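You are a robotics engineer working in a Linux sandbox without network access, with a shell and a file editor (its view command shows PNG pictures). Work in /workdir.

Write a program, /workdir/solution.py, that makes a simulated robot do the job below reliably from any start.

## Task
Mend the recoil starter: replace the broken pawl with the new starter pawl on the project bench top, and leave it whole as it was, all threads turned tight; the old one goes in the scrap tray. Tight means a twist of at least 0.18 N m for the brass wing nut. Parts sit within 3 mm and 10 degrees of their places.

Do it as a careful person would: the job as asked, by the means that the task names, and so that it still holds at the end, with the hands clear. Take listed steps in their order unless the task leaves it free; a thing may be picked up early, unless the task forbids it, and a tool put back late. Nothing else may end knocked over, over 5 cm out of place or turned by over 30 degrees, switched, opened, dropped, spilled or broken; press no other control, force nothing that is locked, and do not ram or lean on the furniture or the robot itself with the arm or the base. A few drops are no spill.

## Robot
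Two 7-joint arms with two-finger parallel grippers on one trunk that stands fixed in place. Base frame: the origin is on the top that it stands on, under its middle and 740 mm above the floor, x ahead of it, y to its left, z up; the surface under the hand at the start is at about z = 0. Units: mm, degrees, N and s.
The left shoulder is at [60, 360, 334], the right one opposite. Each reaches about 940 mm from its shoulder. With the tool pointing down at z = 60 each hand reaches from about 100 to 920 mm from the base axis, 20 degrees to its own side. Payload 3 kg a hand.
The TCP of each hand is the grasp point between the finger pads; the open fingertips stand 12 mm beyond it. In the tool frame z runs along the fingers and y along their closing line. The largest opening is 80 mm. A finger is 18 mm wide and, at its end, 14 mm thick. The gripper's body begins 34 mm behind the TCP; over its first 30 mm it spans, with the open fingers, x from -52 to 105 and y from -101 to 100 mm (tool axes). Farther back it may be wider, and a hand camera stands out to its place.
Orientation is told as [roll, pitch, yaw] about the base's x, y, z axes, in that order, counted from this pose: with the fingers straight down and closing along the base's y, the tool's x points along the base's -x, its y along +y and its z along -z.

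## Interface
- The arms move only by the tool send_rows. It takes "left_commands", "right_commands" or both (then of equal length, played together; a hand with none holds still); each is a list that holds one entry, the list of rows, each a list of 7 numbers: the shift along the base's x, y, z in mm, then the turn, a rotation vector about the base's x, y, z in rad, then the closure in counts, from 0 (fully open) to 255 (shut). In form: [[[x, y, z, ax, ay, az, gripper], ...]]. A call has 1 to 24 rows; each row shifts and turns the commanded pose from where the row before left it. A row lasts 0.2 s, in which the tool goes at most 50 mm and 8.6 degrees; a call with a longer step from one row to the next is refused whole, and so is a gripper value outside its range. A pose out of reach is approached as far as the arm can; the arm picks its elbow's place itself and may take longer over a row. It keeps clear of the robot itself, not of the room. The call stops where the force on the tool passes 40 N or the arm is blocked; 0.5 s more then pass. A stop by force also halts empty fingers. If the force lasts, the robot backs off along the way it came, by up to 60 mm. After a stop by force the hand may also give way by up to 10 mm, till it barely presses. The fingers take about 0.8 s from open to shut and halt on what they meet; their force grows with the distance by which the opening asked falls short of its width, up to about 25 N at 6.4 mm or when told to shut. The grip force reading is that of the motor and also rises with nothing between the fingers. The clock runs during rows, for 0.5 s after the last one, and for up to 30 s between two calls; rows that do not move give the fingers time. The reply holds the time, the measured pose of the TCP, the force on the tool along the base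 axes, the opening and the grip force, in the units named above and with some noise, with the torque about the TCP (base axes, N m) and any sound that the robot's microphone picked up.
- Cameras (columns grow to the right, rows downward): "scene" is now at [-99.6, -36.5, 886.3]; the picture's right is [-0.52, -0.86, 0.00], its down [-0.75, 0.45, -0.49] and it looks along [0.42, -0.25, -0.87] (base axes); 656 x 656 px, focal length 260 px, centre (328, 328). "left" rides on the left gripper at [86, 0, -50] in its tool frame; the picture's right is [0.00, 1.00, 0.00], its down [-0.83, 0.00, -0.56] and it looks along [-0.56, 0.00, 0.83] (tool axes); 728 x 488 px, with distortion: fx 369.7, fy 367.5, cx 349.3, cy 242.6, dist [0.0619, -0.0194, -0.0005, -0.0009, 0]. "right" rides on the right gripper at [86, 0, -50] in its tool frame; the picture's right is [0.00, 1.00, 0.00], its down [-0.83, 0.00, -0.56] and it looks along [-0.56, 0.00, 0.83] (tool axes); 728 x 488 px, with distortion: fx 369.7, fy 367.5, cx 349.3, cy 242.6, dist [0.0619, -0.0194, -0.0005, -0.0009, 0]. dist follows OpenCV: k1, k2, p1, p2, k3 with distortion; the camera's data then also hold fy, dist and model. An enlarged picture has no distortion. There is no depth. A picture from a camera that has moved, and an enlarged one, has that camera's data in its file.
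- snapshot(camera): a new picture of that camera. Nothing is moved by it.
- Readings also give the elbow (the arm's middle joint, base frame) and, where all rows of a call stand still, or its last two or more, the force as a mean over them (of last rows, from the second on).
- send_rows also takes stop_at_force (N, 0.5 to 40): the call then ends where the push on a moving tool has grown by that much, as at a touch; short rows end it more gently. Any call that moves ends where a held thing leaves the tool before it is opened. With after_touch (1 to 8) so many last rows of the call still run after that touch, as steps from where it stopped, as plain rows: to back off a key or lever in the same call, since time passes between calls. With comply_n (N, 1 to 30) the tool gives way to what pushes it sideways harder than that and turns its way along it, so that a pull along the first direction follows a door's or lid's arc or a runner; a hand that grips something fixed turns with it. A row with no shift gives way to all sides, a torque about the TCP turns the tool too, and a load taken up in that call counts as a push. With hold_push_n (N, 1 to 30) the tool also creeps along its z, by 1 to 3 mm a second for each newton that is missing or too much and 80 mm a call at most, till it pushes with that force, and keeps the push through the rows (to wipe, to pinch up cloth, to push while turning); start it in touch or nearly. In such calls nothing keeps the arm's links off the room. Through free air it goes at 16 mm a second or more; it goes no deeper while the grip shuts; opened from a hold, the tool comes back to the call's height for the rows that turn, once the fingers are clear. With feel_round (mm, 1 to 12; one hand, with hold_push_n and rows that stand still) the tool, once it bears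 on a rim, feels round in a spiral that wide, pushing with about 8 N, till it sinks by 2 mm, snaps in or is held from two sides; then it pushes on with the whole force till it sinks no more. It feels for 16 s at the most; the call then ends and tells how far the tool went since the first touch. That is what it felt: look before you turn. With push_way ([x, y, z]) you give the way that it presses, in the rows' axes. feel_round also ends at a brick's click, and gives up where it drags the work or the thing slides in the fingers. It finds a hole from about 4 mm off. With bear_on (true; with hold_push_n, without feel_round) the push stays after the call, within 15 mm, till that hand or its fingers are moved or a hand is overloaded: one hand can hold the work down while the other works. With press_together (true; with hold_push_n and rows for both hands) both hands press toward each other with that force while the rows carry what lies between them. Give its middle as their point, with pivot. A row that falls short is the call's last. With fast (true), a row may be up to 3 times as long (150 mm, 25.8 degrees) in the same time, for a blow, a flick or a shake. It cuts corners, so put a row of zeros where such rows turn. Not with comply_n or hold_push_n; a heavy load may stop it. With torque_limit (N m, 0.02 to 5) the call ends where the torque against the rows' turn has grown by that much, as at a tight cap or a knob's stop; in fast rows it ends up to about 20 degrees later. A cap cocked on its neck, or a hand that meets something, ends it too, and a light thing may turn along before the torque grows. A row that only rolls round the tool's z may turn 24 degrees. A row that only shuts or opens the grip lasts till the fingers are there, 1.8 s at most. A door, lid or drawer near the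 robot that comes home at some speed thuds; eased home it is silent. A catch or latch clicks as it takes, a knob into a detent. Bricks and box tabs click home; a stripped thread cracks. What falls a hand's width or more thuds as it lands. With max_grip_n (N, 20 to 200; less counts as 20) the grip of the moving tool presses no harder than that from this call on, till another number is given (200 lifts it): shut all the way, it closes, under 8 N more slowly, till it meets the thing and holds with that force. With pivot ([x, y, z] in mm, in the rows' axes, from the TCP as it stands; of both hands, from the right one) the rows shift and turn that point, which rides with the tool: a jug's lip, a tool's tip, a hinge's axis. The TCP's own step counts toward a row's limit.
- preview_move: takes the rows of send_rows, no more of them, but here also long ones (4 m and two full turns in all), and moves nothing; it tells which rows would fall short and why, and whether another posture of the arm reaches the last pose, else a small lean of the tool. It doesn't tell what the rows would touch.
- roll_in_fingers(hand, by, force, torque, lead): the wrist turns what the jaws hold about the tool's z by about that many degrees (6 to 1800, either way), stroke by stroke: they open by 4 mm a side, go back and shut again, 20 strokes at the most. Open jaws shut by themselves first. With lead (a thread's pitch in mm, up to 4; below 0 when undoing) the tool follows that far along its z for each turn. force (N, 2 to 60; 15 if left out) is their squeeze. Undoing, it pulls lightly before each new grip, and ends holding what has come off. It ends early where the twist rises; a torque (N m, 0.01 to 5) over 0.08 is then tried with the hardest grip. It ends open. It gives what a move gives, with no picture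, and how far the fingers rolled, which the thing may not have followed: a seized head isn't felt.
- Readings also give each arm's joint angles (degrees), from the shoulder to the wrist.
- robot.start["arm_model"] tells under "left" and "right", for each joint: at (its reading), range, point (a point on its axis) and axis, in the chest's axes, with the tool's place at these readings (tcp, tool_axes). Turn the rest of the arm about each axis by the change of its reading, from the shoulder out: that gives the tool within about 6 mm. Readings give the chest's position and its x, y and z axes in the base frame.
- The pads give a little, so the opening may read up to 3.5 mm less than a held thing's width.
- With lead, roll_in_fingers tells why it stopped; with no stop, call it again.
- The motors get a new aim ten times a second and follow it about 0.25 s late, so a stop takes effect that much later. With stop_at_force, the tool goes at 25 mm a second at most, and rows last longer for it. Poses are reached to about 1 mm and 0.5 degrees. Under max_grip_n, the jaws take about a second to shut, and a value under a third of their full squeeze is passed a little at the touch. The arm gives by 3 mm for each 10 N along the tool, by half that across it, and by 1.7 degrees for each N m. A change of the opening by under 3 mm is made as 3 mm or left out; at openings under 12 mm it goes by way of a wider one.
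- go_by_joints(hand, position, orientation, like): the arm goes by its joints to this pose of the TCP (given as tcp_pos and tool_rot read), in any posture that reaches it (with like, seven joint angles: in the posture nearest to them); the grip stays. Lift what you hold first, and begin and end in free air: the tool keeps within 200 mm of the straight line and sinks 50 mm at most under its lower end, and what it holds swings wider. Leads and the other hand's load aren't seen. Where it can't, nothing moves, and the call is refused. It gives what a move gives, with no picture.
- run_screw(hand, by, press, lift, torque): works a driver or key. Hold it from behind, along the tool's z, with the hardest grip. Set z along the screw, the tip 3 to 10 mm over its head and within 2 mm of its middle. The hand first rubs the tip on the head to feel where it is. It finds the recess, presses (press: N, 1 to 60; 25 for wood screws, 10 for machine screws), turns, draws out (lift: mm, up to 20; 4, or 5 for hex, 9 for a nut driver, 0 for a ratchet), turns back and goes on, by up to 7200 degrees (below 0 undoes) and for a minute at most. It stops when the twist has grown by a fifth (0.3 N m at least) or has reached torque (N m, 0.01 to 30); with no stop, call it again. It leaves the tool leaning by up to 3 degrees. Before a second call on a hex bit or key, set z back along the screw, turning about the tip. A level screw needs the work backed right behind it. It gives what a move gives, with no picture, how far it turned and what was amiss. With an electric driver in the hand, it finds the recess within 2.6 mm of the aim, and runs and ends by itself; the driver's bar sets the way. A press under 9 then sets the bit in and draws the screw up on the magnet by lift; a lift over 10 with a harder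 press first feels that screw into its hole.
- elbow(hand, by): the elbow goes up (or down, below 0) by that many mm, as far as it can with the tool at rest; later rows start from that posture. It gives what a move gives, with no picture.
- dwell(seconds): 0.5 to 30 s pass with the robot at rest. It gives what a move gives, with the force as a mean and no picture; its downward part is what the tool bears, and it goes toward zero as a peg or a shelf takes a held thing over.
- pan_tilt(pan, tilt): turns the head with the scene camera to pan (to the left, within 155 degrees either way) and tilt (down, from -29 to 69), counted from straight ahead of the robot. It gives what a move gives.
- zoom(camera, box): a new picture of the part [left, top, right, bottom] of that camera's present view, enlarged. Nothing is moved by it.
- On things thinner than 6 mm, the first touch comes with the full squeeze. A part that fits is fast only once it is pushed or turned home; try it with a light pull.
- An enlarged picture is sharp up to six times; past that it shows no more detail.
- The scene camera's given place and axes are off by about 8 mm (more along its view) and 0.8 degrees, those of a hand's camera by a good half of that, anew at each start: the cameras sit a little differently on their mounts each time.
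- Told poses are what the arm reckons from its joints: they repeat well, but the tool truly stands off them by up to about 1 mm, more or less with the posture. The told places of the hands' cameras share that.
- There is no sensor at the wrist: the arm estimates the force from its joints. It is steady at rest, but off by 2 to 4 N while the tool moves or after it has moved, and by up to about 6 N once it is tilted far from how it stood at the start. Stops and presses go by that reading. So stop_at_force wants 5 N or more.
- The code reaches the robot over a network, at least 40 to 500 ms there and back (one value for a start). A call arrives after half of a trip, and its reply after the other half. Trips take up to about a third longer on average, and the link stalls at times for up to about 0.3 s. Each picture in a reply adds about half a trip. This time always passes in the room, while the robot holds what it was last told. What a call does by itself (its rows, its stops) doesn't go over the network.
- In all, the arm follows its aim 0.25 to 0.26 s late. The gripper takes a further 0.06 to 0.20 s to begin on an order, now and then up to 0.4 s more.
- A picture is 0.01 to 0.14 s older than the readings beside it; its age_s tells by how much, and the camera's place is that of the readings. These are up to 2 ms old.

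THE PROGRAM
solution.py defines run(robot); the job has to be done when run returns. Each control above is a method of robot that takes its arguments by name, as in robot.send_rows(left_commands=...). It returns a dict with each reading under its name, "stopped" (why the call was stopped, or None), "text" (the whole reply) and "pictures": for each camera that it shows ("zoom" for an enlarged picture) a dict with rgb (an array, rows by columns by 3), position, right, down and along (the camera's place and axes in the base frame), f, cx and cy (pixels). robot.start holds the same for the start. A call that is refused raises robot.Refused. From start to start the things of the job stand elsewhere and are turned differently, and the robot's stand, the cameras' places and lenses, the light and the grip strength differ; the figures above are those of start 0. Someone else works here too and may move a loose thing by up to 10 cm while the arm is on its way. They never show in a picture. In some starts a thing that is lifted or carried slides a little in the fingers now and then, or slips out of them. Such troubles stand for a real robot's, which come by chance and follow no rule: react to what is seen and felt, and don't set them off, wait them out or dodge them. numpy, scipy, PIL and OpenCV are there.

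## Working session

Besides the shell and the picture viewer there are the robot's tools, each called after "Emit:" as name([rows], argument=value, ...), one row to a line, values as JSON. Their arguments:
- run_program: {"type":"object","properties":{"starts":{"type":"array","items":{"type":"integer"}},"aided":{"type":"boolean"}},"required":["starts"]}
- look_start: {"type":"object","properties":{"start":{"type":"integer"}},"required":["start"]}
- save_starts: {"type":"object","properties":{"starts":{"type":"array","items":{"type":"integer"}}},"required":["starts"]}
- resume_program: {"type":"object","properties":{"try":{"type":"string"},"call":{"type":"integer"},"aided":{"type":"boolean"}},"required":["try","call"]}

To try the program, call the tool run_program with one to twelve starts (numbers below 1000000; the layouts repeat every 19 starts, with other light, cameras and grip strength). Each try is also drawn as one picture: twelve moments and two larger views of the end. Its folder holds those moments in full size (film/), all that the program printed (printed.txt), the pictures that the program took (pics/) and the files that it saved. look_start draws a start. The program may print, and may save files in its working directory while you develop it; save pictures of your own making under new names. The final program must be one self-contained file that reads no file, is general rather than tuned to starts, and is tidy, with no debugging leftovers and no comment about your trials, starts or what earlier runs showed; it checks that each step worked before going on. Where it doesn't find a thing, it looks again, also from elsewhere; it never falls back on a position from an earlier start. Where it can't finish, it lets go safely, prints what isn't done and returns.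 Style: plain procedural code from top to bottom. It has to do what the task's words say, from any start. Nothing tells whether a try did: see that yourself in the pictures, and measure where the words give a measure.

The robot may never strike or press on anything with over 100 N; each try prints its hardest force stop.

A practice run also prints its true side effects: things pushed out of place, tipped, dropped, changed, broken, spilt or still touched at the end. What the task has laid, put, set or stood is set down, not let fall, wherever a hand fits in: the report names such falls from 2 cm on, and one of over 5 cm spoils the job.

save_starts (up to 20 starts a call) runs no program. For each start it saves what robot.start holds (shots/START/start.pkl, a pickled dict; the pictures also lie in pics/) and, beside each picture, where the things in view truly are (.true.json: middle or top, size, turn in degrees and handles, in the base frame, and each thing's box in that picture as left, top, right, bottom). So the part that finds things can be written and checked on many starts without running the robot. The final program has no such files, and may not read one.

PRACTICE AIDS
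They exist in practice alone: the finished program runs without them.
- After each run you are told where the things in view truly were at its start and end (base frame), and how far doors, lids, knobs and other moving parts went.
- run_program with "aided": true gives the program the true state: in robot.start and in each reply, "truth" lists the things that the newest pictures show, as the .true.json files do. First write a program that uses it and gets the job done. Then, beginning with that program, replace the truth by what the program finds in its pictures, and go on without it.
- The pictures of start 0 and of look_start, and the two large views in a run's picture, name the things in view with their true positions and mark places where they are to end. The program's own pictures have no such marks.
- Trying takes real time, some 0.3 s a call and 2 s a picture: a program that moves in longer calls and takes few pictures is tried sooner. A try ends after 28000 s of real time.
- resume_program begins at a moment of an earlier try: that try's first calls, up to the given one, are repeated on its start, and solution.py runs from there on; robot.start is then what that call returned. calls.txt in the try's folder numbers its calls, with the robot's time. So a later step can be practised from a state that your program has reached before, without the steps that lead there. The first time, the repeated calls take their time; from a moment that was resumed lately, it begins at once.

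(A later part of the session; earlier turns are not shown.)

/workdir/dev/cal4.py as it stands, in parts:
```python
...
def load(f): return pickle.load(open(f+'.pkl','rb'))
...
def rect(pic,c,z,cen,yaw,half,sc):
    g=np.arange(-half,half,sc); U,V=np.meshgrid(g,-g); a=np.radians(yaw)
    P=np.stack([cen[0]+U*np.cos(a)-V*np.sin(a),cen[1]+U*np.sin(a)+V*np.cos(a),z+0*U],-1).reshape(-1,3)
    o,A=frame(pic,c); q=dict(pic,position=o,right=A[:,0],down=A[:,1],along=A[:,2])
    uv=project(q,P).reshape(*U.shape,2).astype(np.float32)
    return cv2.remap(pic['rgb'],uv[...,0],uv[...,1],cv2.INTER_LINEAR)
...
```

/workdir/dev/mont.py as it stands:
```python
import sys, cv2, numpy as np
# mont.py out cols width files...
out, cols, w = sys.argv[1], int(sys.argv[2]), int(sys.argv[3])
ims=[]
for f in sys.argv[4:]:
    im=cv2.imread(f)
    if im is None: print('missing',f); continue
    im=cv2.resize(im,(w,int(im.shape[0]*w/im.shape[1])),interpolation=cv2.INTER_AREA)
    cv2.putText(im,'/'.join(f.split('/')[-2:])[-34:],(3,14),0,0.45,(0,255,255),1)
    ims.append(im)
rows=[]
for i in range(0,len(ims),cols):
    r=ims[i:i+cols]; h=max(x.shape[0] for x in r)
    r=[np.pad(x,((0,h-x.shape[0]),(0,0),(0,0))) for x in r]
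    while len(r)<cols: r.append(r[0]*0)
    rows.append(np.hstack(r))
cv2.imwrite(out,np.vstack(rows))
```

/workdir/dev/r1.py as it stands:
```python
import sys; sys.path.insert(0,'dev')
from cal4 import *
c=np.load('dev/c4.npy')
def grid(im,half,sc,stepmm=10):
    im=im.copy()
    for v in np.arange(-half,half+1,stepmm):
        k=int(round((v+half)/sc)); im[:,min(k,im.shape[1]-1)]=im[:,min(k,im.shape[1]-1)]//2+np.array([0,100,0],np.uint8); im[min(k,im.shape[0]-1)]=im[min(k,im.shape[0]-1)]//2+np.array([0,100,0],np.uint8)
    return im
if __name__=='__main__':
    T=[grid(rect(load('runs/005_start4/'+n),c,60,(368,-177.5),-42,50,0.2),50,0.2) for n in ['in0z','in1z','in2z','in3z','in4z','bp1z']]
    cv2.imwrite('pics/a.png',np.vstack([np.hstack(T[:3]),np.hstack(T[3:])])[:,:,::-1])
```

Emit:
run_program(starts=[0,8,9,11,15,16], aided=true)

```text
start 0: the program ran to its end; ended at 60 s after 44 calls; force stops 0; side effects: none; picture: runs/006_start0/film.png
truly, at the start (base frame, mm): recoil starter middle [277.0, -308.0, 44.0], turned -21.0 degrees; guide plate middle [257.0, -300.0, 68.0], turned -21.0 degrees; starter pawl middle [169.0, -102.0, 18.0], turned -44.0 degrees; scrap tray inside top [485.0, -452.0, 4.0], turned -55.0 degrees; leaflet middle [663.0, -190.0, 133.0], turned -57.0 degrees; scrap tray middle [485.0, -452.0, 15.0], turned -55.0 degrees
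truly, at the end (base frame, mm): recoil starter middle [277.0, -308.0, 44.0], turned -21.0 degrees; guide plate middle [257.0, -300.0, 68.0], turned -21.0 degrees; starter pawl middle [169.0, -102.0, 18.0], turned -44.0 degrees; scrap tray inside top [485.0, -452.0, 4.0], turned -55.0 degrees; scrap tray middle [485.0, -452.0, 15.0], turned -55.0 degrees; leaflet middle [663.0, -190.0, 133.0], turned -57.0 degrees
7.2, -299.6, 170.5] [0.0, -0.1, -164.8] [ 86.04   0.71 -49.65] [-0.5625  0.0009  0.8269] [26.0, 57.8, 64.5, 89.9, -54.9, 68.7, -63.2] [285.1, 167.8, 473.1]
 t 31.0 [257.2, -300.2, 110.3] [-0.3, 0.1, -75.1] F [0.6, -2.8, 2.4] T [0.34, 0.08, 0.01] w 80.0 g 0.1 [33.4, 55.1, 50.8, 90.6, -47.9, 58.4, 23.6] None
v5 [257.2, -300.2, 110.3] [-0.3, 0.1, -75.4] [ 85.44  -0.25 -50.05] [-5.629e-01  1.000e-04  8.265e-01] [33.4, 55.1, 50.8, 90.6, -47.9, 58.4, 23.4] [266.1, 148.1, 471.8]
 t 35.3 [280.1, -19.8, 130.1] [0.3, -0.3, -59.7] F [-0.5, -2.5, 2.5] T [0.27, -0.07, -0.05] w 80.0 g 0.0 [-20.2, 20.7, 74.9, 147.1, -38.9, 33.3, 28.0] None
f [280.6, -20.0, 130.2] [0.3, -0.1, -59.6] [ 85.49  -0.55 -49.85] [-0.563  -0.0015  0.8264] [-20.1, 20.8, 74.8, 146.9, -38.8, 33.6, 27.9] [212.0, 330.9, 622.1]
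 t 39.1 [249.8, -0.2, 300.6] [-0.1, 0.0, -60.1] F [0.6, 0.5, 1.6] T [0.11, 0.13, -0.14] w 80.0 g 0.1 [-59.1, 38.9, 125.4, 144.8, -34.4, 64.7, 29.5] None
 t 41.3 [230.2, 180.6, 499.7] [-0.2, -0.2, -45.2] F [2.1, -1.2, 2.0] T [0.18, 0.26, -0.03] w 80.0 g 0.0 [-79.8, 66.6, 154.8, 137.0, -24.0, 105.7, 37.4] None
[141.1, 610.0, 528.2]
 t 43.6 [449.2, -399.5, 249.4] [-0.3, -0.1, 20.1] F [-0.2, -1.5, 1.2] T [0.15, -0.16, 0.11] w 80.0 g 0.1 [-9.4, -20.6, 3.7, 153.8, 1.5, 46.6, -27.0] None
 t 45.4 [390.4, -220.2, 200.2] [-0.1, 0.1, 39.9] F [0.2, -2.0, 0.9] T [0.36, 0.0, -0.01] w 80.0 g 0.1 [8.1, -20.7, 16.5, 161.8, 9.1, 38.5, -23.5] None
 t 47.6 [280.4, -19.3, 150.0] [0.1, 0.0, 50.0] F [-0.1, -1.1, 0.3] T [0.21, -0.09, -0.01] w 80.0 g 0.1 [20.8, -4.7, 37.3, 155.1, 6.1, 28.7, 2.7] None
 t 49.2 [280.0, -20.2, 29.3] [0.2, 0.1, 50.0] F [-3.1, -1.1, 1.6] T [0.27, -0.4, 0.04] w 80.0 g 0.1 [31.7, 21.1, 17.9, 150.9, -34.5, 10.9, 32.5] None
 t 50.6 [280.9, -20.3, 120.5] [0.2, -0.1, 50.0] F [-0.8, -0.2, -1.0] T [0.04, -0.03, -0.03] w 80.0 g 0.0 [15.5, 1.8, 40.9, 155.5, -2.4, 23.0, 8.5] None
rf [280.8, -20.2, 120.5] [0.2, 0.0, 50.0] [ 85.98   0.74 -50.1 ] [-0.5625 -0.0018  0.8269] [15.6, 1.8, 40.8, 155.4, -2.6, 23.2, 8.8] [114.8, -288.9, 648.2]
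 t 54.1 [389.7, -220.4, 149.7] [-0.1, -0.1, 30.0] F [-0.7, 0.4, 0.1] T [0.01, 0.01, 0.03] w 80.0 g 0.0 [3.0, -11.9, 22.2, 163.6, 9.5, 27.6, -13.7] None
 t 57.1 [484.8, -451.1, 149.7] [0.1, 0.0, 0.3] F [-0.8, 0.4, 1.1] T [-0.06, -0.27, 0.03] w 80.0 g 0.1 [-17.2, 0.4, 5.1, 149.9, 0.1, 29.7, -12.5] None
tray [484.5, -451.5, 149.7] [0.1, 0.0, -0.2] [ 86.5    0.78 -49.8 ] [-0.5631 -0.0009  0.8265] [-17.2, 0.3, 5.1, 150.0, 0.1, 29.7, -12.1] [142.0, -377.8, 650.1]

start 8: the program ran to its end; ended at 52 s after 44 calls; force stops 0; side effects: none; picture: runs/006_start8/film.png
truly, at the start (base frame, mm): recoil starter middle [383.0, -215.0, 44.0], turned -28.0 degrees; starter pawl middle [336.0, -190.0, 55.0], turned 152.0 degrees; guide plate middle [363.0, -205.0, 68.0], turned -28.0 degrees; starter pawl middle [174.0, -113.0, 18.0], turned -36.0 degrees; brass wing nut middle [363.0, -205.0, 83.0], turned -28.0 degrees; broken pawl middle [389.0, -223.0, 55.0], turned -28.0 degrees; scrap tray inside top [492.0, -447.0, 4.0], turned -35.0 degrees; scrap tray middle [492.0, -447.0, 15.0], turned -35.0 degrees; leaflet middle [636.0, -121.0, 133.0], turned -42.0 degrees; parts board middle [171.0, -118.0, 6.0], turned -36.0 degrees
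truly, at the end (base frame, mm): recoil starter middle [383.0, -215.0, 44.0], turned -28.0 degrees; starter pawl middle [336.0, -190.0, 55.0], turned 152.0 degrees; guide plate middle [363.0, -205.0, 68.0], turned -28.0 degrees; starter pawl middle [174.0, -113.0, 18.0], turned -36.0 degrees; scrap tray inside top [492.0, -447.0, 4.0], turned -35.0 degrees; scrap tray middle [492.0, -447.0, 15.0], turned -35.0 degrees; leaflet middle [636.0, -121.0, 133.0], turned -42.0 degrees
[ 86.74   0.66 -49.95] [-5.633e-01  7.000e-04  8.262e-01] [22.3, 35.9, 44.5, 104.7, -31.1, 52.5, -84.1] [253.9, 217.9, 554.9]
 t 26.3 [363.2, -205.1, 109.8] [0.0, 0.1, -74.4] F [-0.2, -0.2, 1.2] T [-0.02, 0.03, -0.07] w 80.0 g 0.1 [38.7, 35.9, 24.9, 105.8, -21.2, 43.0, 0.7] None
v5 [363.0, -205.1, 109.6] [0.0, 0.1, -74.7] [ 85.92   0.78 -50.05] [-5.627e-01 -7.000e-04  8.266e-01] [38.7, 35.9, 24.9, 105.8, -21.3, 43.0, 0.5] [230.0, 179.1, 546.0]
 t 30.3 [280.0, -19.6, 129.6] [0.1, -0.2, -60.1] F [1.5, -1.1, 0.1] T [0.17, 0.03, -0.01] w 80.0 g 0.1 [28.4, 4.8, 30.6, 149.4, -5.6, 26.4, 3.9] None
f [280.0, -19.8, 130.0] [0.1, -0.2, -60.1] [ 85.76   0.7  -49.8 ] [-0.5628 -0.0014  0.8266] [28.4, 4.8, 30.6, 149.3, -5.6, 26.5, 3.8] [125.0, 277.1, 643.0]
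 t 34.0 [249.5, -0.6, 300.3] [0.0, 0.0, -60.1] F [0.5, -0.8, -0.5] T [0.1, -0.02, -0.21] w 80.0 g 0.1 [33.2, -25.2, 28.1, 146.5, 13.8, 56.8, -8.8] None
 t 36.1 [230.1, 180.9, 499.9] [0.2, -0.3, -45.0] F [1.7, -1.1, -0.2] T [0.17, 0.09, -0.2] w 80.0 g 0.0 [29.4, -56.7, 9.2, 138.8, 7.7, 97.1, -9.5] None
[-138.0, 455.9, 576.0]
 t 38.3 [450.1, -399.5, 249.4] [-0.2, 0.2, 19.9] F [0.2, -0.9, 0.4] T [0.1, -0.1, 0.02] w 80.0 g 0.0 [-20.6, -21.0, 15.3, 153.4, 7.0, 47.2, -30.9] None
 t 40.2 [389.9, -220.8, 200.2] [-0.1, -0.3, 40.0] F [-0.2, -1.2, 0.0] T [0.14, -0.04, -0.08] w 80.0 g 0.2 [-1.3, -22.2, 27.0, 161.9, 15.9, 38.9, -28.6] None
 t 42.1 [279.9, -19.1, 150.2] [0.2, 0.1, 50.1] F [-0.7, -0.6, 0.5] T [0.0, -0.23, -0.01] w 80.0 g 0.1 [8.9, -5.7, 49.9, 155.0, 9.4, 29.1, 0.3] None
 t 43.7 [280.4, -20.2, 29.8] [0.3, 0.0, 50.2] F [-1.3, -0.2, 1.0] T [-0.05, -0.17, -0.05] w 80.0 g 0.0 [21.8, 22.9, 25.8, 149.7, -45.1, 13.4, 39.8] None
 t 45.0 [279.6, -20.4, 120.5] [-0.2, -0.2, 49.7] F [0.5, -0.3, -1.3] T [-0.03, -0.12, -0.06] w 80.0 g 0.0 [1.2, 2.2, 55.0, 155.6, -5.3, 23.0, 11.3] None
rf [280.4, -20.2, 120.5] [-0.3, -0.1, 49.7] [ 86.75   0.71 -49.66] [-5.614e-01  4.000e-04  8.275e-01] [1.3, 2.4, 54.7, 155.5, -5.8, 23.2, 11.6] [118.9, -291.0, 648.1]
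 t 48.3 [390.1, -220.4, 149.6] [0.4, -0.2, 30.1] F [-1.3, 1.2, 0.2] T [-0.2, -0.17, -0.07] w 80.0 g 0.1 [-8.1, -12.9, 34.6, 163.3, 16.5, 28.2, -18.9] None
 t 50.4 [491.5, -447.6, 150.3] [0.0, 0.5, 0.0] F [-1.0, 2.1, -0.8] T [-0.3, -0.2, -0.04] w 80.0 g 0.0 [-30.2, 1.3, 18.6, 148.5, -0.9, 30.7, -10.8] None
tray [491.9, -447.0, 150.3] [-0.1, 0.3, 0.1] [ 8.676e+01 -4.000e-02 -4.995e+01] [-5.612e-01 -6.000e-04  8.278e-01] [-30.1, 1.3, 18.6, 148.5, -1.2, 30.5, -10.6] [147.0, -380.0, 647.9]

start 9: the program ran to its end; ended at 47 s after 44 calls; force stops 0; side effects: none; picture: runs/006_start9/film.png
truly, at the start (base frame, mm): recoil starter middle [319.0, -314.0, 44.0], turned -52.0 degrees; starter pawl middle [286.0, -273.0, 55.0], turned 128.0 degrees; guide plate middle [305.0, -297.0, 68.0], turned -52.0 degrees; starter pawl middle [214.0, -134.0, 18.0], turned -38.0 degrees; brass wing nut middle [305.0, -297.0, 83.0], turned -52.0 degrees; broken pawl middle [321.0, -324.0, 55.0], turned -52.0 degrees; scrap tray inside top [501.0, -452.0, 4.0], turned -54.0 degrees; leaflet middle [602.0, -121.0, 133.0], turned -52.0 degrees; scrap tray middle [501.0, -452.0, 15.0], turned -54.0 degrees; parts board middle [210.0, -138.0, 6.0], turned -38.0 degrees
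truly, at the end (base frame, mm): recoil starter middle [319.0, -314.0, 44.0], turned -52.0 degrees; starter pawl middle [286.0, -273.0, 55.0], turned 128.0 degrees; guide plate middle [305.0, -297.0, 68.0], turned -52.0 degrees; starter pawl middle [214.0, -134.0, 18.0], turned -38.0 degrees; brass wing nut middle [305.0, -297.0, 83.0], turned -52.0 degrees; scrap tray inside top [501.0, -452.0, 4.0], turned -54.0 degrees; scrap tray middle [501.0, -452.0, 15.0], turned -54.0 degrees; leaflet middle [602.0, -121.0, 133.0], turned -52.0 degrees
0.4] [0.1, -0.3, -165.3] [ 85.65   0.09 -49.95] [-0.5621  0.0018  0.8271] [34.3, 47.2, 45.7, 87.9, -36.6, 60.7, -76.2] [251.0, 159.0, 507.0]
 t 23.6 [304.4, -297.0, 109.9] [-0.1, 0.1, -74.5] F [-0.5, -0.5, 1.4] T [0.19, 0.03, 0.23] w 80.0 g 0.1 [47.3, 46.1, 27.3, 89.0, -25.0, 51.2, 8.9] None
v5 [304.6, -296.9, 110.0] [-0.1, 0.1, -74.7] [ 85.8   -0.38 -50.25] [-5.630e-01  8.000e-04  8.265e-01] [47.3, 46.1, 27.3, 89.1, -25.1, 51.2, 8.7] [221.0, 130.1, 499.9]
 t 26.9 [279.7, -20.0, 130.7] [-0.1, 0.0, -60.1] F [1.3, -1.2, 0.2] T [0.16, 0.13, 0.05] w 80.0 g 0.0 [24.8, 4.9, 34.2, 149.2, -5.9, 26.9, 4.1] None
f [279.8, -19.9, 130.2] [0.0, 0.3, -60.2] [ 86.12  -0.61 -50.05] [-0.5626  0.0015  0.8268] [24.9, 5.1, 34.1, 149.0, -6.3, 27.3, 4.3] [128.1, 278.0, 643.2]
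 t 29.7 [248.8, 0.4, 300.0] [0.0, -0.3, -59.8] F [0.5, 0.3, -0.8] T [0.0, 0.11, 0.09] w 80.0 g 0.2 [28.9, -26.7, 32.2, 146.9, 16.6, 56.9, -10.7] None
 t 31.8 [230.1, 180.2, 501.2] [0.2, -0.1, -45.1] F [0.2, 0.1, -0.4] T [-0.09, 0.07, -0.06] w 80.0 g 0.1 [26.0, -56.8, 11.0, 138.4, 9.1, 97.8, -11.8] None
[-144.9, 441.9, 574.9]
 t 33.8 [449.8, -399.8, 249.1] [-0.1, 0.4, 20.1] F [-1.7, -0.8, -0.7] T [-0.02, -0.32, 0.12] w 80.0 g 0.0 [-16.8, -20.6, 11.3, 153.3, 5.0, 47.4, -29.7] None
 t 35.4 [388.9, -219.8, 200.7] [-0.2, 0.0, 39.9] F [0.0, 0.5, 1.0] T [-0.01, 0.09, 0.05] w 80.0 g 0.0 [0.3, -22.1, 25.4, 161.9, 14.5, 39.1, -27.2] None
 t 37.3 [280.7, -20.7, 150.1] [0.5, -0.3, 50.1] F [-1.1, -0.4, 0.7] T [0.17, -0.18, 0.03] w 80.0 g 0.2 [11.3, -5.8, 47.3, 155.5, 9.9, 28.4, -0.4] None
 t 38.8 [279.7, -19.3, 30.5] [0.0, 0.2, 50.1] F [-0.1, -0.1, 1.5] T [-0.09, 0.01, 0.06] w 80.0 g 0.0 [23.0, 22.6, 25.1, 149.7, -43.8, 13.6, 39.3] None
 t 40.0 [280.6, -20.4, 119.5] [0.1, -0.2, 50.1] F [-0.9, -0.3, -0.1] T [0.08, -0.06, -0.19] w 80.0 g 0.1 [1.9, 2.7, 53.9, 155.5, -5.4, 22.8, 10.7] None
rf [280.7, -20.1, 119.6] [0.0, -0.1, 50.1] [ 85.61  -0.09 -49.95] [-5.619e-01  1.000e-04  8.272e-01] [2.0, 2.8, 53.8, 155.4, -5.6, 23.0, 10.9] [121.2, -290.9, 647.1]
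 t 42.8 [389.6, -220.3, 150.6] [-0.1, -0.3, 29.8] F [-0.9, 1.1, -0.4] T [-0.1, 0.06, 0.07] w 80.0 g 0.0 [-7.5, -13.2, 34.1, 163.5, 15.7, 28.0, -17.8] None
 t 45.6 [501.2, -450.8, 149.8] [0.2, 0.2, -0.2] F [-0.4, -0.9, 0.7] T [0.04, -0.02, 0.19] w 80.0 g 0.1 [-29.0, 2.8, 17.1, 146.8, -1.3, 30.8, -10.6] None
tray [500.7, -451.8, 149.5] [0.2, 0.2, -0.2] [ 85.88   0.48 -50.1 ] [-5.632e-01  8.000e-04  8.262e-01] [-29.1, 2.8, 17.1, 146.9, -1.2, 30.7, -10.8] [154.0, -384.1, 646.0]

start 11: the program ran to its end; ended at 43 s after 44 calls; force stops 0; side effects: none; picture: runs/006_start11/film.png
truly, at the start (base frame, mm): recoil starter middle [420.0, -196.0, 44.0], turned -51.0 degrees; starter pawl middle [386.0, -155.0, 55.0], turned 129.0 degrees; guide plate middle [406.0, -179.0, 68.0], turned -51.0 degrees; starter pawl middle [148.0, -121.0, 18.0], turned -51.0 degrees; brass wing nut middle [406.0, -179.0, 83.0], turned -51.0 degrees; broken pawl middle [422.0, -205.0, 55.0], turned -51.0 degrees; scrap tray inside top [506.0, -456.0, 4.0], turned -70.0 degrees; leaflet middle [636.0, -113.0, 133.0], turned -45.0 degrees; scrap tray middle [506.0, -456.0, 15.0], turned -70.0 degrees
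truly, at the end (base frame, mm): recoil starter middle [420.0, -196.0, 44.0], turned -51.0 degrees; starter pawl middle [386.0, -155.0, 55.0], turned 129.0 degrees; guide plate middle [406.0, -179.0, 68.0], turned -51.0 degrees; starter pawl middle [148.0, -121.0, 18.0], turned -51.0 degrees; scrap tray inside top [506.0, -456.0, 4.0], turned -70.0 degrees; scrap tray middle [506.0, -456.0, 15.0], turned -70.0 degrees; leaflet middle [636.0, -113.0, 133.0], turned -45.0 degrees
 -0.3, -91.1] [ 86.86   0.4  -50.35] [-0.5615 -0.0009  0.8275] [18.1, 40.8, 44.5, 104.9, -37.0, 49.5, -10.5] [281.0, 227.0, 535.0]
 t 19.7 [406.6, -178.5, 109.9] [-0.3, 0.0, -75.1] F [-0.4, -0.1, 1.9] T [0.08, 0.02, 0.21] w 80.1 g 0.2 [20.6, 41.4, 40.2, 104.9, -35.3, 47.0, 3.7] None
v5 [406.4, -178.6, 110.2] [-0.2, 0.0, -75.2] [ 87.05   0.38 -50.1 ] [-0.5619 -0.0009  0.8273] [20.6, 41.3, 40.2, 105.0, -35.4, 47.0, 3.6] [281.0, 220.1, 530.0]
 t 22.8 [279.8, -19.7, 129.5] [0.2, -0.1, -59.9] F [-1.0, -1.9, -1.0] T [0.26, -0.07, 0.05] w 80.1 g 0.2 [2.4, 7.7, 55.4, 149.0, -14.5, 27.3, 10.5] None
f [279.6, -20.2, 129.8] [0.3, 0.2, -60.0] [ 86.32   0.46 -49.9 ] [-5.622e-01 -4.000e-04  8.271e-01] [2.5, 7.8, 55.3, 148.7, -14.6, 27.7, 10.5] [146.1, 288.0, 641.0]
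 t 25.6 [250.3, 0.0, 300.3] [0.1, -0.3, -59.9] F [0.2, -0.5, -0.5] T [0.12, 0.16, -0.05] w 80.1 g 0.0 [14.5, -31.9, 45.3, 146.0, 25.7, 59.9, -18.2] None
 t 27.6 [229.3, 180.3, 498.7] [-0.4, -0.2, -45.0] F [-1.7, -1.3, -0.2] T [0.11, -0.3, -0.01] w 80.1 g 0.1 [14.1, -59.6, 16.6, 138.5, 15.0, 99.7, -19.7] None
[-171.0, 393.8, 562.0]
 t 29.6 [449.5, -399.8, 250.0] [-0.2, -0.2, 19.9] F [0.1, -0.7, 0.6] T [0.01, -0.02, -0.01] w 80.1 g 0.1 [-16.9, -21.0, 11.4, 153.7, 5.5, 46.8, -29.9] None
 t 31.3 [389.6, -219.4, 199.2] [-0.1, 0.2, 40.1] F [0.8, -0.4, 0.9] T [0.02, 0.21, 0.09] w 80.1 g 0.1 [0.1, -21.7, 25.6, 161.7, 14.3, 39.1, -27.3] None
 t 33.2 [279.9, -20.3, 151.3] [0.0, -0.1, 50.0] F [-0.3, -2.0, 0.2] T [0.27, 0.02, 0.05] w 80.1 g 0.0 [11.1, -6.1, 47.7, 155.3, 9.2, 28.9, 0.5] None
 t 34.6 [280.2, -19.6, 29.6] [0.2, 0.3, 50.1] F [-1.6, 0.8, 1.1] T [-0.07, -0.19, 0.06] w 80.1 g 0.1 [24.6, 22.3, 23.7, 149.9, -41.6, 13.0, 37.4] None
 t 35.9 [280.1, -20.7, 119.3] [0.3, -0.3, 50.1] F [-1.0, 0.6, -1.4] T [-0.17, 0.08, -0.06] w 80.1 g 0.0 [4.3, 2.3, 51.7, 155.7, -4.1, 22.6, 9.7] None
rf [280.2, -20.6, 119.4] [0.2, -0.2, 50.1] [ 86.43  -0.54 -50.  ] [-5.634e-01  6.000e-04  8.262e-01] [4.3, 2.3, 51.7, 155.7, -4.2, 22.7, 9.8] [119.0, -291.0, 647.9]
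 t 38.7 [390.4, -220.1, 150.0] [0.3, 0.1, 29.9] F [-0.9, 2.3, 0.3] T [-0.18, -0.08, -0.02] w 80.1 g 0.1 [-5.8, -12.5, 31.9, 163.2, 14.5, 28.4, -17.2] None
 t 41.6 [505.3, -455.1, 149.9] [-0.3, -0.2, 0.0] F [-1.3, 1.1, 0.9] T [-0.17, -0.09, -0.05] w 80.1 g 0.2 [-27.3, 3.3, 15.0, 146.2, -2.3, 30.4, -10.3] None
tray [505.3, -455.2, 149.8] [-0.3, -0.2, 0.0] [ 86.33  -0.56 -50.2 ] [-5.616e-01  5.000e-04  8.275e-01] [-27.3, 3.3, 15.0, 146.2, -2.2, 30.5, -10.4] [157.0, -386.0, 645.3]

start 15: the program ran to its end; ended at 57 s after 44 calls; force stops 0; side effects: none; picture: runs/006_start15/film.png
truly, at the start (base frame, mm): recoil starter middle [276.0, -317.0, 44.0], turned -62.0 degrees; starter pawl middle [252.0, -270.0, 55.0], turned 118.0 degrees; guide plate middle [266.0, -297.0, 68.0], turned -62.0 degrees; starter pawl middle [184.0, -107.0, 18.0], turned -50.0 degrees; brass wing nut middle [266.0, -297.0, 83.0], turned -62.0 degrees; scrap tray inside top [516.0, -435.0, 4.0], turned -58.0 degrees; scrap tray middle [516.0, -435.0, 15.0], turned -58.0 degrees; leaflet middle [648.0, -140.0, 133.0], turned -35.0 degrees; parts board middle [179.0, -111.0, 6.0], turned -50.0 degrees
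truly, at the end (base frame, mm): recoil starter middle [276.0, -317.0, 44.0], turned -62.0 degrees; starter pawl middle [252.0, -270.0, 55.0], turned 118.0 degrees; guide plate middle [266.0, -297.0, 68.0], turned -62.0 degrees; starter pawl middle [184.0, -107.0, 18.0], turned -50.0 degrees; brass wing nut middle [266.0, -297.0, 83.0], turned -62.0 degrees; scrap tray inside top [516.0, -435.0, 4.0], turned -58.0 degrees; scrap tray middle [516.0, -435.0, 15.0], turned -58.0 degrees; leaflet middle [648.0, -140.0, 133.0], turned -35.0 degrees
.715e+01  4.000e-02 -5.000e+01] [-5.640e-01 -2.000e-04  8.258e-01] [27.3, 54.5, 60.3, 90.1, -50.6, 66.3, -65.8] [277.1, 167.1, 484.0]
 t 30.3 [266.0, -297.4, 110.9] [0.3, 0.1, -75.1] F [-0.1, 0.0, -0.9] T [0.12, -0.08, -0.04] w 80.0 g 0.1 [36.6, 51.5, 44.9, 91.2, -42.3, 55.7, 20.6] None
v5 [265.9, -297.2, 110.5] [0.3, 0.2, -75.3] [ 86.22   0.92 -49.7 ] [-0.5626 -0.0018  0.8267] [36.6, 51.5, 44.9, 91.2, -42.4, 55.7, 20.4] [253.0, 143.9, 484.9]
 t 34.2 [280.3, -19.8, 129.8] [-0.1, -0.7, -59.6] F [-0.2, -0.4, -1.4] T [0.1, -0.26, -0.11] w 80.0 g 0.1 [-12.3, 12.5, 68.3, 148.7, -24.8, 28.2, 17.9] None
f [280.3, -20.2, 130.0] [-0.1, -0.4, -59.6] [ 85.84   0.63 -50.  ] [-5.618e-01 -7.000e-04  8.273e-01] [-12.1, 12.6, 68.2, 148.5, -24.8, 28.7, 18.0] [173.0, 306.1, 636.0]
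 t 38.2 [249.3, 0.5, 299.8] [-0.1, 0.0, -60.2] F [0.0, -0.4, -0.7] T [0.14, -0.07, -0.01] w 80.0 g 0.1 [9.4, -34.7, 49.8, 145.6, 29.7, 62.0, -21.6] None
 t 40.4 [230.0, 179.3, 500.3] [-0.1, 0.1, -45.3] F [0.0, 0.6, -0.6] T [0.0, -0.15, -0.06] w 80.0 g 0.0 [10.0, -60.2, 18.7, 137.8, 16.6, 100.7, -22.7] None
[-177.0, 375.1, 559.0]
 t 42.5 [449.9, -399.3, 249.5] [-0.1, 0.2, 19.9] F [0.3, -0.1, 0.6] T [-0.16, 0.06, -0.06] w 80.0 g 0.1 [-11.5, -20.4, 5.9, 153.5, 2.6, 47.0, -27.6] None
 t 44.3 [389.8, -220.3, 200.5] [-0.3, -0.1, 40.2] F [-0.4, -0.9, 0.8] T [0.1, -0.16, -0.08] w 80.0 g 0.1 [6.4, -21.1, 18.5, 162.1, 10.2, 38.3, -24.4] None
 t 46.4 [279.5, -19.3, 150.0] [0.4, -0.2, 50.1] F [-0.2, -1.6, 0.5] T [0.05, 0.01, -0.01] w 80.0 g 0.0 [18.9, -5.0, 39.4, 155.4, 7.5, 28.5, 1.6] None
 t 47.9 [280.7, -21.6, 29.4] [0.1, 0.4, 50.1] F [-0.3, -1.0, 0.8] T [0.02, -0.15, -0.09] w 80.0 g 0.1 [28.2, 21.6, 20.7, 150.5, -37.8, 12.1, 34.7] None
 t 49.3 [279.8, -19.6, 119.8] [0.1, -0.3, 49.6] F [0.5, -2.4, 1.1] T [0.1, 0.1, -0.11] w 80.0 g 0.0 [11.2, 2.0, 45.1, 155.6, -3.5, 22.7, 10.0] None
rf [279.9, -19.2, 120.1] [0.1, -0.2, 49.5] [ 86.41   0.31 -50.2 ] [-5.612e-01  2.000e-04  8.278e-01] [11.3, 2.1, 45.1, 155.4, -3.7, 23.0, 10.2] [117.1, -288.9, 648.1]
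 t 52.8 [390.2, -220.8, 150.5] [0.2, -0.1, 30.2] F [0.5, -1.1, -1.3] T [-0.1, 0.02, -0.12] w 80.0 g 0.0 [-0.4, -12.2, 25.9, 163.5, 11.7, 27.9, -15.6] None
 t 55.1 [516.3, -435.0, 149.3] [-0.1, 0.2, 0.1] F [1.0, -1.2, -0.5] T [-0.05, 0.09, -0.15] w 80.0 g 0.1 [-20.1, 4.4, 10.6, 144.6, -1.9, 31.2, -8.0] None
tray [516.3, -434.5, 149.4] [-0.2, 0.1, 0.1] [ 86.89  -0.42 -49.85] [-0.5613  0.      0.8276] [-20.0, 4.3, 10.6, 144.7, -1.9, 31.1, -7.9] [164.0, -382.2, 642.8]

start 16: the program ran to its end; ended at 45 s after 44 calls; force stops 0; side effects: none; picture: runs/006_start16/film.png
truly, at the start (base frame, mm): recoil starter middle [442.0, -257.0, 44.0], turned -36.0 degrees; starter pawl middle [399.0, -226.0, 55.0], turned 144.0 degrees; guide plate middle [424.0, -244.0, 68.0], turned -36.0 degrees; starter pawl middle [195.0, -161.0, 18.0], turned -35.0 degrees; broken pawl middle [447.0, -265.0, 55.0], turned -36.0 degrees; scrap tray inside top [560.0, -486.0, 4.0], turned -30.0 degrees; leaflet middle [683.0, -167.0, 133.0], turned -49.0 degrees; scrap tray middle [560.0, -486.0, 15.0], turned -30.0 degrees
truly, at the end (base frame, mm): recoil starter middle [442.0, -257.0, 44.0], turned -36.0 degrees; starter pawl middle [399.0, -226.0, 55.0], turned 144.0 degrees; guide plate middle [424.0, -244.0, 68.0], turned -36.0 degrees; starter pawl middle [195.0, -161.0, 18.0], turned -35.0 degrees; scrap tray inside top [560.0, -486.0, 4.0], turned -30.0 degrees; scrap tray middle [560.0, -486.0, 15.0], turned -30.0 degrees; leaflet middle [683.0, -167.0, 133.0], turned -49.0 degrees
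] [0.0, 0.1, -165.0] [ 86.01  -0.37 -50.05] [-5.630e-01  6.000e-04  8.264e-01] [30.9, 43.4, 35.8, 87.6, -28.3, 58.2, -90.6] [263.0, 181.9, 517.1]
 t 23.0 [424.8, -243.8, 109.8] [0.1, 0.0, -75.0] F [-0.1, 1.1, -0.2] T [-0.1, 0.08, 0.19] w 80.0 g 0.0 [44.1, 44.5, 18.1, 88.4, -16.7, 49.7, -6.8] None
v5 [424.8, -243.7, 110.1] [0.1, 0.0, -75.2] [ 86.84  -0.55 -50.  ] [-5.623e-01  8.000e-04  8.269e-01] [44.0, 44.5, 18.2, 88.4, -16.7, 49.7, -7.0] [241.0, 149.1, 505.1]
 t 26.4 [280.2, -19.6, 129.3] [0.3, -0.3, -60.2] F [0.6, 0.4, -0.7] T [-0.07, 0.21, 0.28] w 80.0 g 0.0 [36.1, 4.6, 23.2, 149.4, -4.7, 26.2, 3.2] None
f [279.9, -20.0, 129.5] [0.3, -0.2, -60.2] [ 86.97  -0.19 -50.31] [-5.620e-01 -2.000e-04  8.271e-01] [36.1, 4.6, 23.2, 149.3, -4.7, 26.4, 3.2] [121.9, 274.0, 643.0]
 t 29.1 [249.6, 0.2, 300.2] [-0.3, -0.1, -59.7] F [-0.3, -0.2, -0.7] T [-0.05, -0.05, 0.33] w 80.0 g 0.0 [41.3, -23.9, 20.2, 146.9, 10.1, 56.0, -5.6] None
 t 31.1 [230.1, 180.1, 499.3] [0.0, 0.1, -45.2] F [-1.3, -0.4, -0.5] T [-0.15, -0.03, 0.27] w 80.0 g 0.1 [35.7, -55.7, 5.9, 138.8, 4.9, 96.8, -5.6] None
[-119.2, 478.0, 580.2]
 t 33.1 [449.6, -400.2, 249.6] [0.0, 0.1, 19.9] F [0.4, -0.4, 0.3] T [0.31, 0.14, -0.24] w 80.0 g 0.0 [-21.3, -21.2, 15.8, 153.5, 7.6, 47.2, -31.6] None
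 t 34.7 [390.5, -220.4, 200.8] [-0.3, -0.1, 40.2] F [0.8, -0.8, 0.1] T [0.31, -0.02, -0.02] w 80.0 g 0.0 [-2.1, -22.3, 27.9, 161.7, 16.0, 39.2, -28.7] None
 t 36.5 [279.6, -20.4, 149.8] [0.2, 0.0, 49.9] F [-0.5, -0.2, 0.3] T [0.26, -0.11, -0.17] w 80.0 g 0.1 [6.0, -6.3, 52.9, 155.3, 10.9, 29.0, -0.7] None
 t 37.8 [280.2, -19.3, 30.1] [0.2, 0.1, 50.0] F [0.7, -0.2, 1.6] T [0.32, 0.03, -0.12] w 80.0 g 0.1 [23.5, 22.5, 24.5, 149.8, -43.2, 13.2, 38.8] None
 t 39.0 [280.6, -20.6, 119.6] [0.3, -0.1, 50.0] F [-0.3, -0.5, -0.5] T [0.31, -0.06, -0.1] w 80.0 g 0.0 [2.3, 2.5, 53.6, 155.6, -4.4, 22.9, 9.9] None
rf [280.7, -20.4, 119.6] [0.2, 0.0, 50.0] [ 86.01  -0.46 -49.7 ] [-0.5626  0.0016  0.8267] [2.5, 2.6, 53.5, 155.5, -4.7, 23.0, 10.3] [120.2, -291.0, 648.0]
 t 41.7 [388.8, -220.6, 150.2] [-0.1, -0.2, 29.9] F [-0.1, 0.9, 0.7] T [0.07, -0.04, -0.11] w 80.0 g 0.0 [-6.8, -13.2, 33.3, 163.6, 15.2, 28.1, -17.5] None
 t 43.9 [561.2, -486.0, 150.7] [0.0, 0.4, -0.2] F [0.7, 1.0, 0.1] T [0.09, 0.02, -0.02] w 80.0 g 0.1 [-28.4, 11.9, 14.0, 133.7, -5.1, 35.2, -10.3] None
tray [560.4, -485.7, 150.3] [-0.1, 0.3, -0.1] [ 85.66  -0.24 -49.75] [-0.562   0.0011  0.8271] [-28.3, 11.8, 13.9, 134.1, -5.3, 34.9, -10.2] [195.2, -410.1, 627.0]
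```

```bash
cd /workdir; cat > dev/r4.py <<'EOF'
import sys; sys.path.insert(0,'dev')
from cal4 import *
from r1 import grid
c=np.load('dev/c4.npy')
# circles of the housing: pick radial colour profiles in rectified views at several heights
for n in ['in0','in2','in4']:
    pic=load('runs/005_start4/'+n)
    im=rect(pic,c,49,(368,-177.5),-42,170,0.5)
    T=grid(im,170,0.5,20)
    cv2.imwrite(f'pics/t_{n}.png',T[:,:,::-1])
pic=load('runs/003_start4/lf')
cv2.imwrite('pics/t_lf.png',grid(rect(pic,c,15,(368,-179),-42,170,0.5),170,0.5,20)[:,:,::-1])
EOF
python3 dev/r4.py; python3 dev/mont.py pics/a.png 2 680 pics/t_in0.png pics/t_lf.png; python3 dev/mont.py pics/b.png 3 560 runs/006_start{0,8,9}/v1.png runs/006_start{11,15,16}/v2z.png runs/006_start{0,8,9}/tray.png
```

```text
(no output)
```

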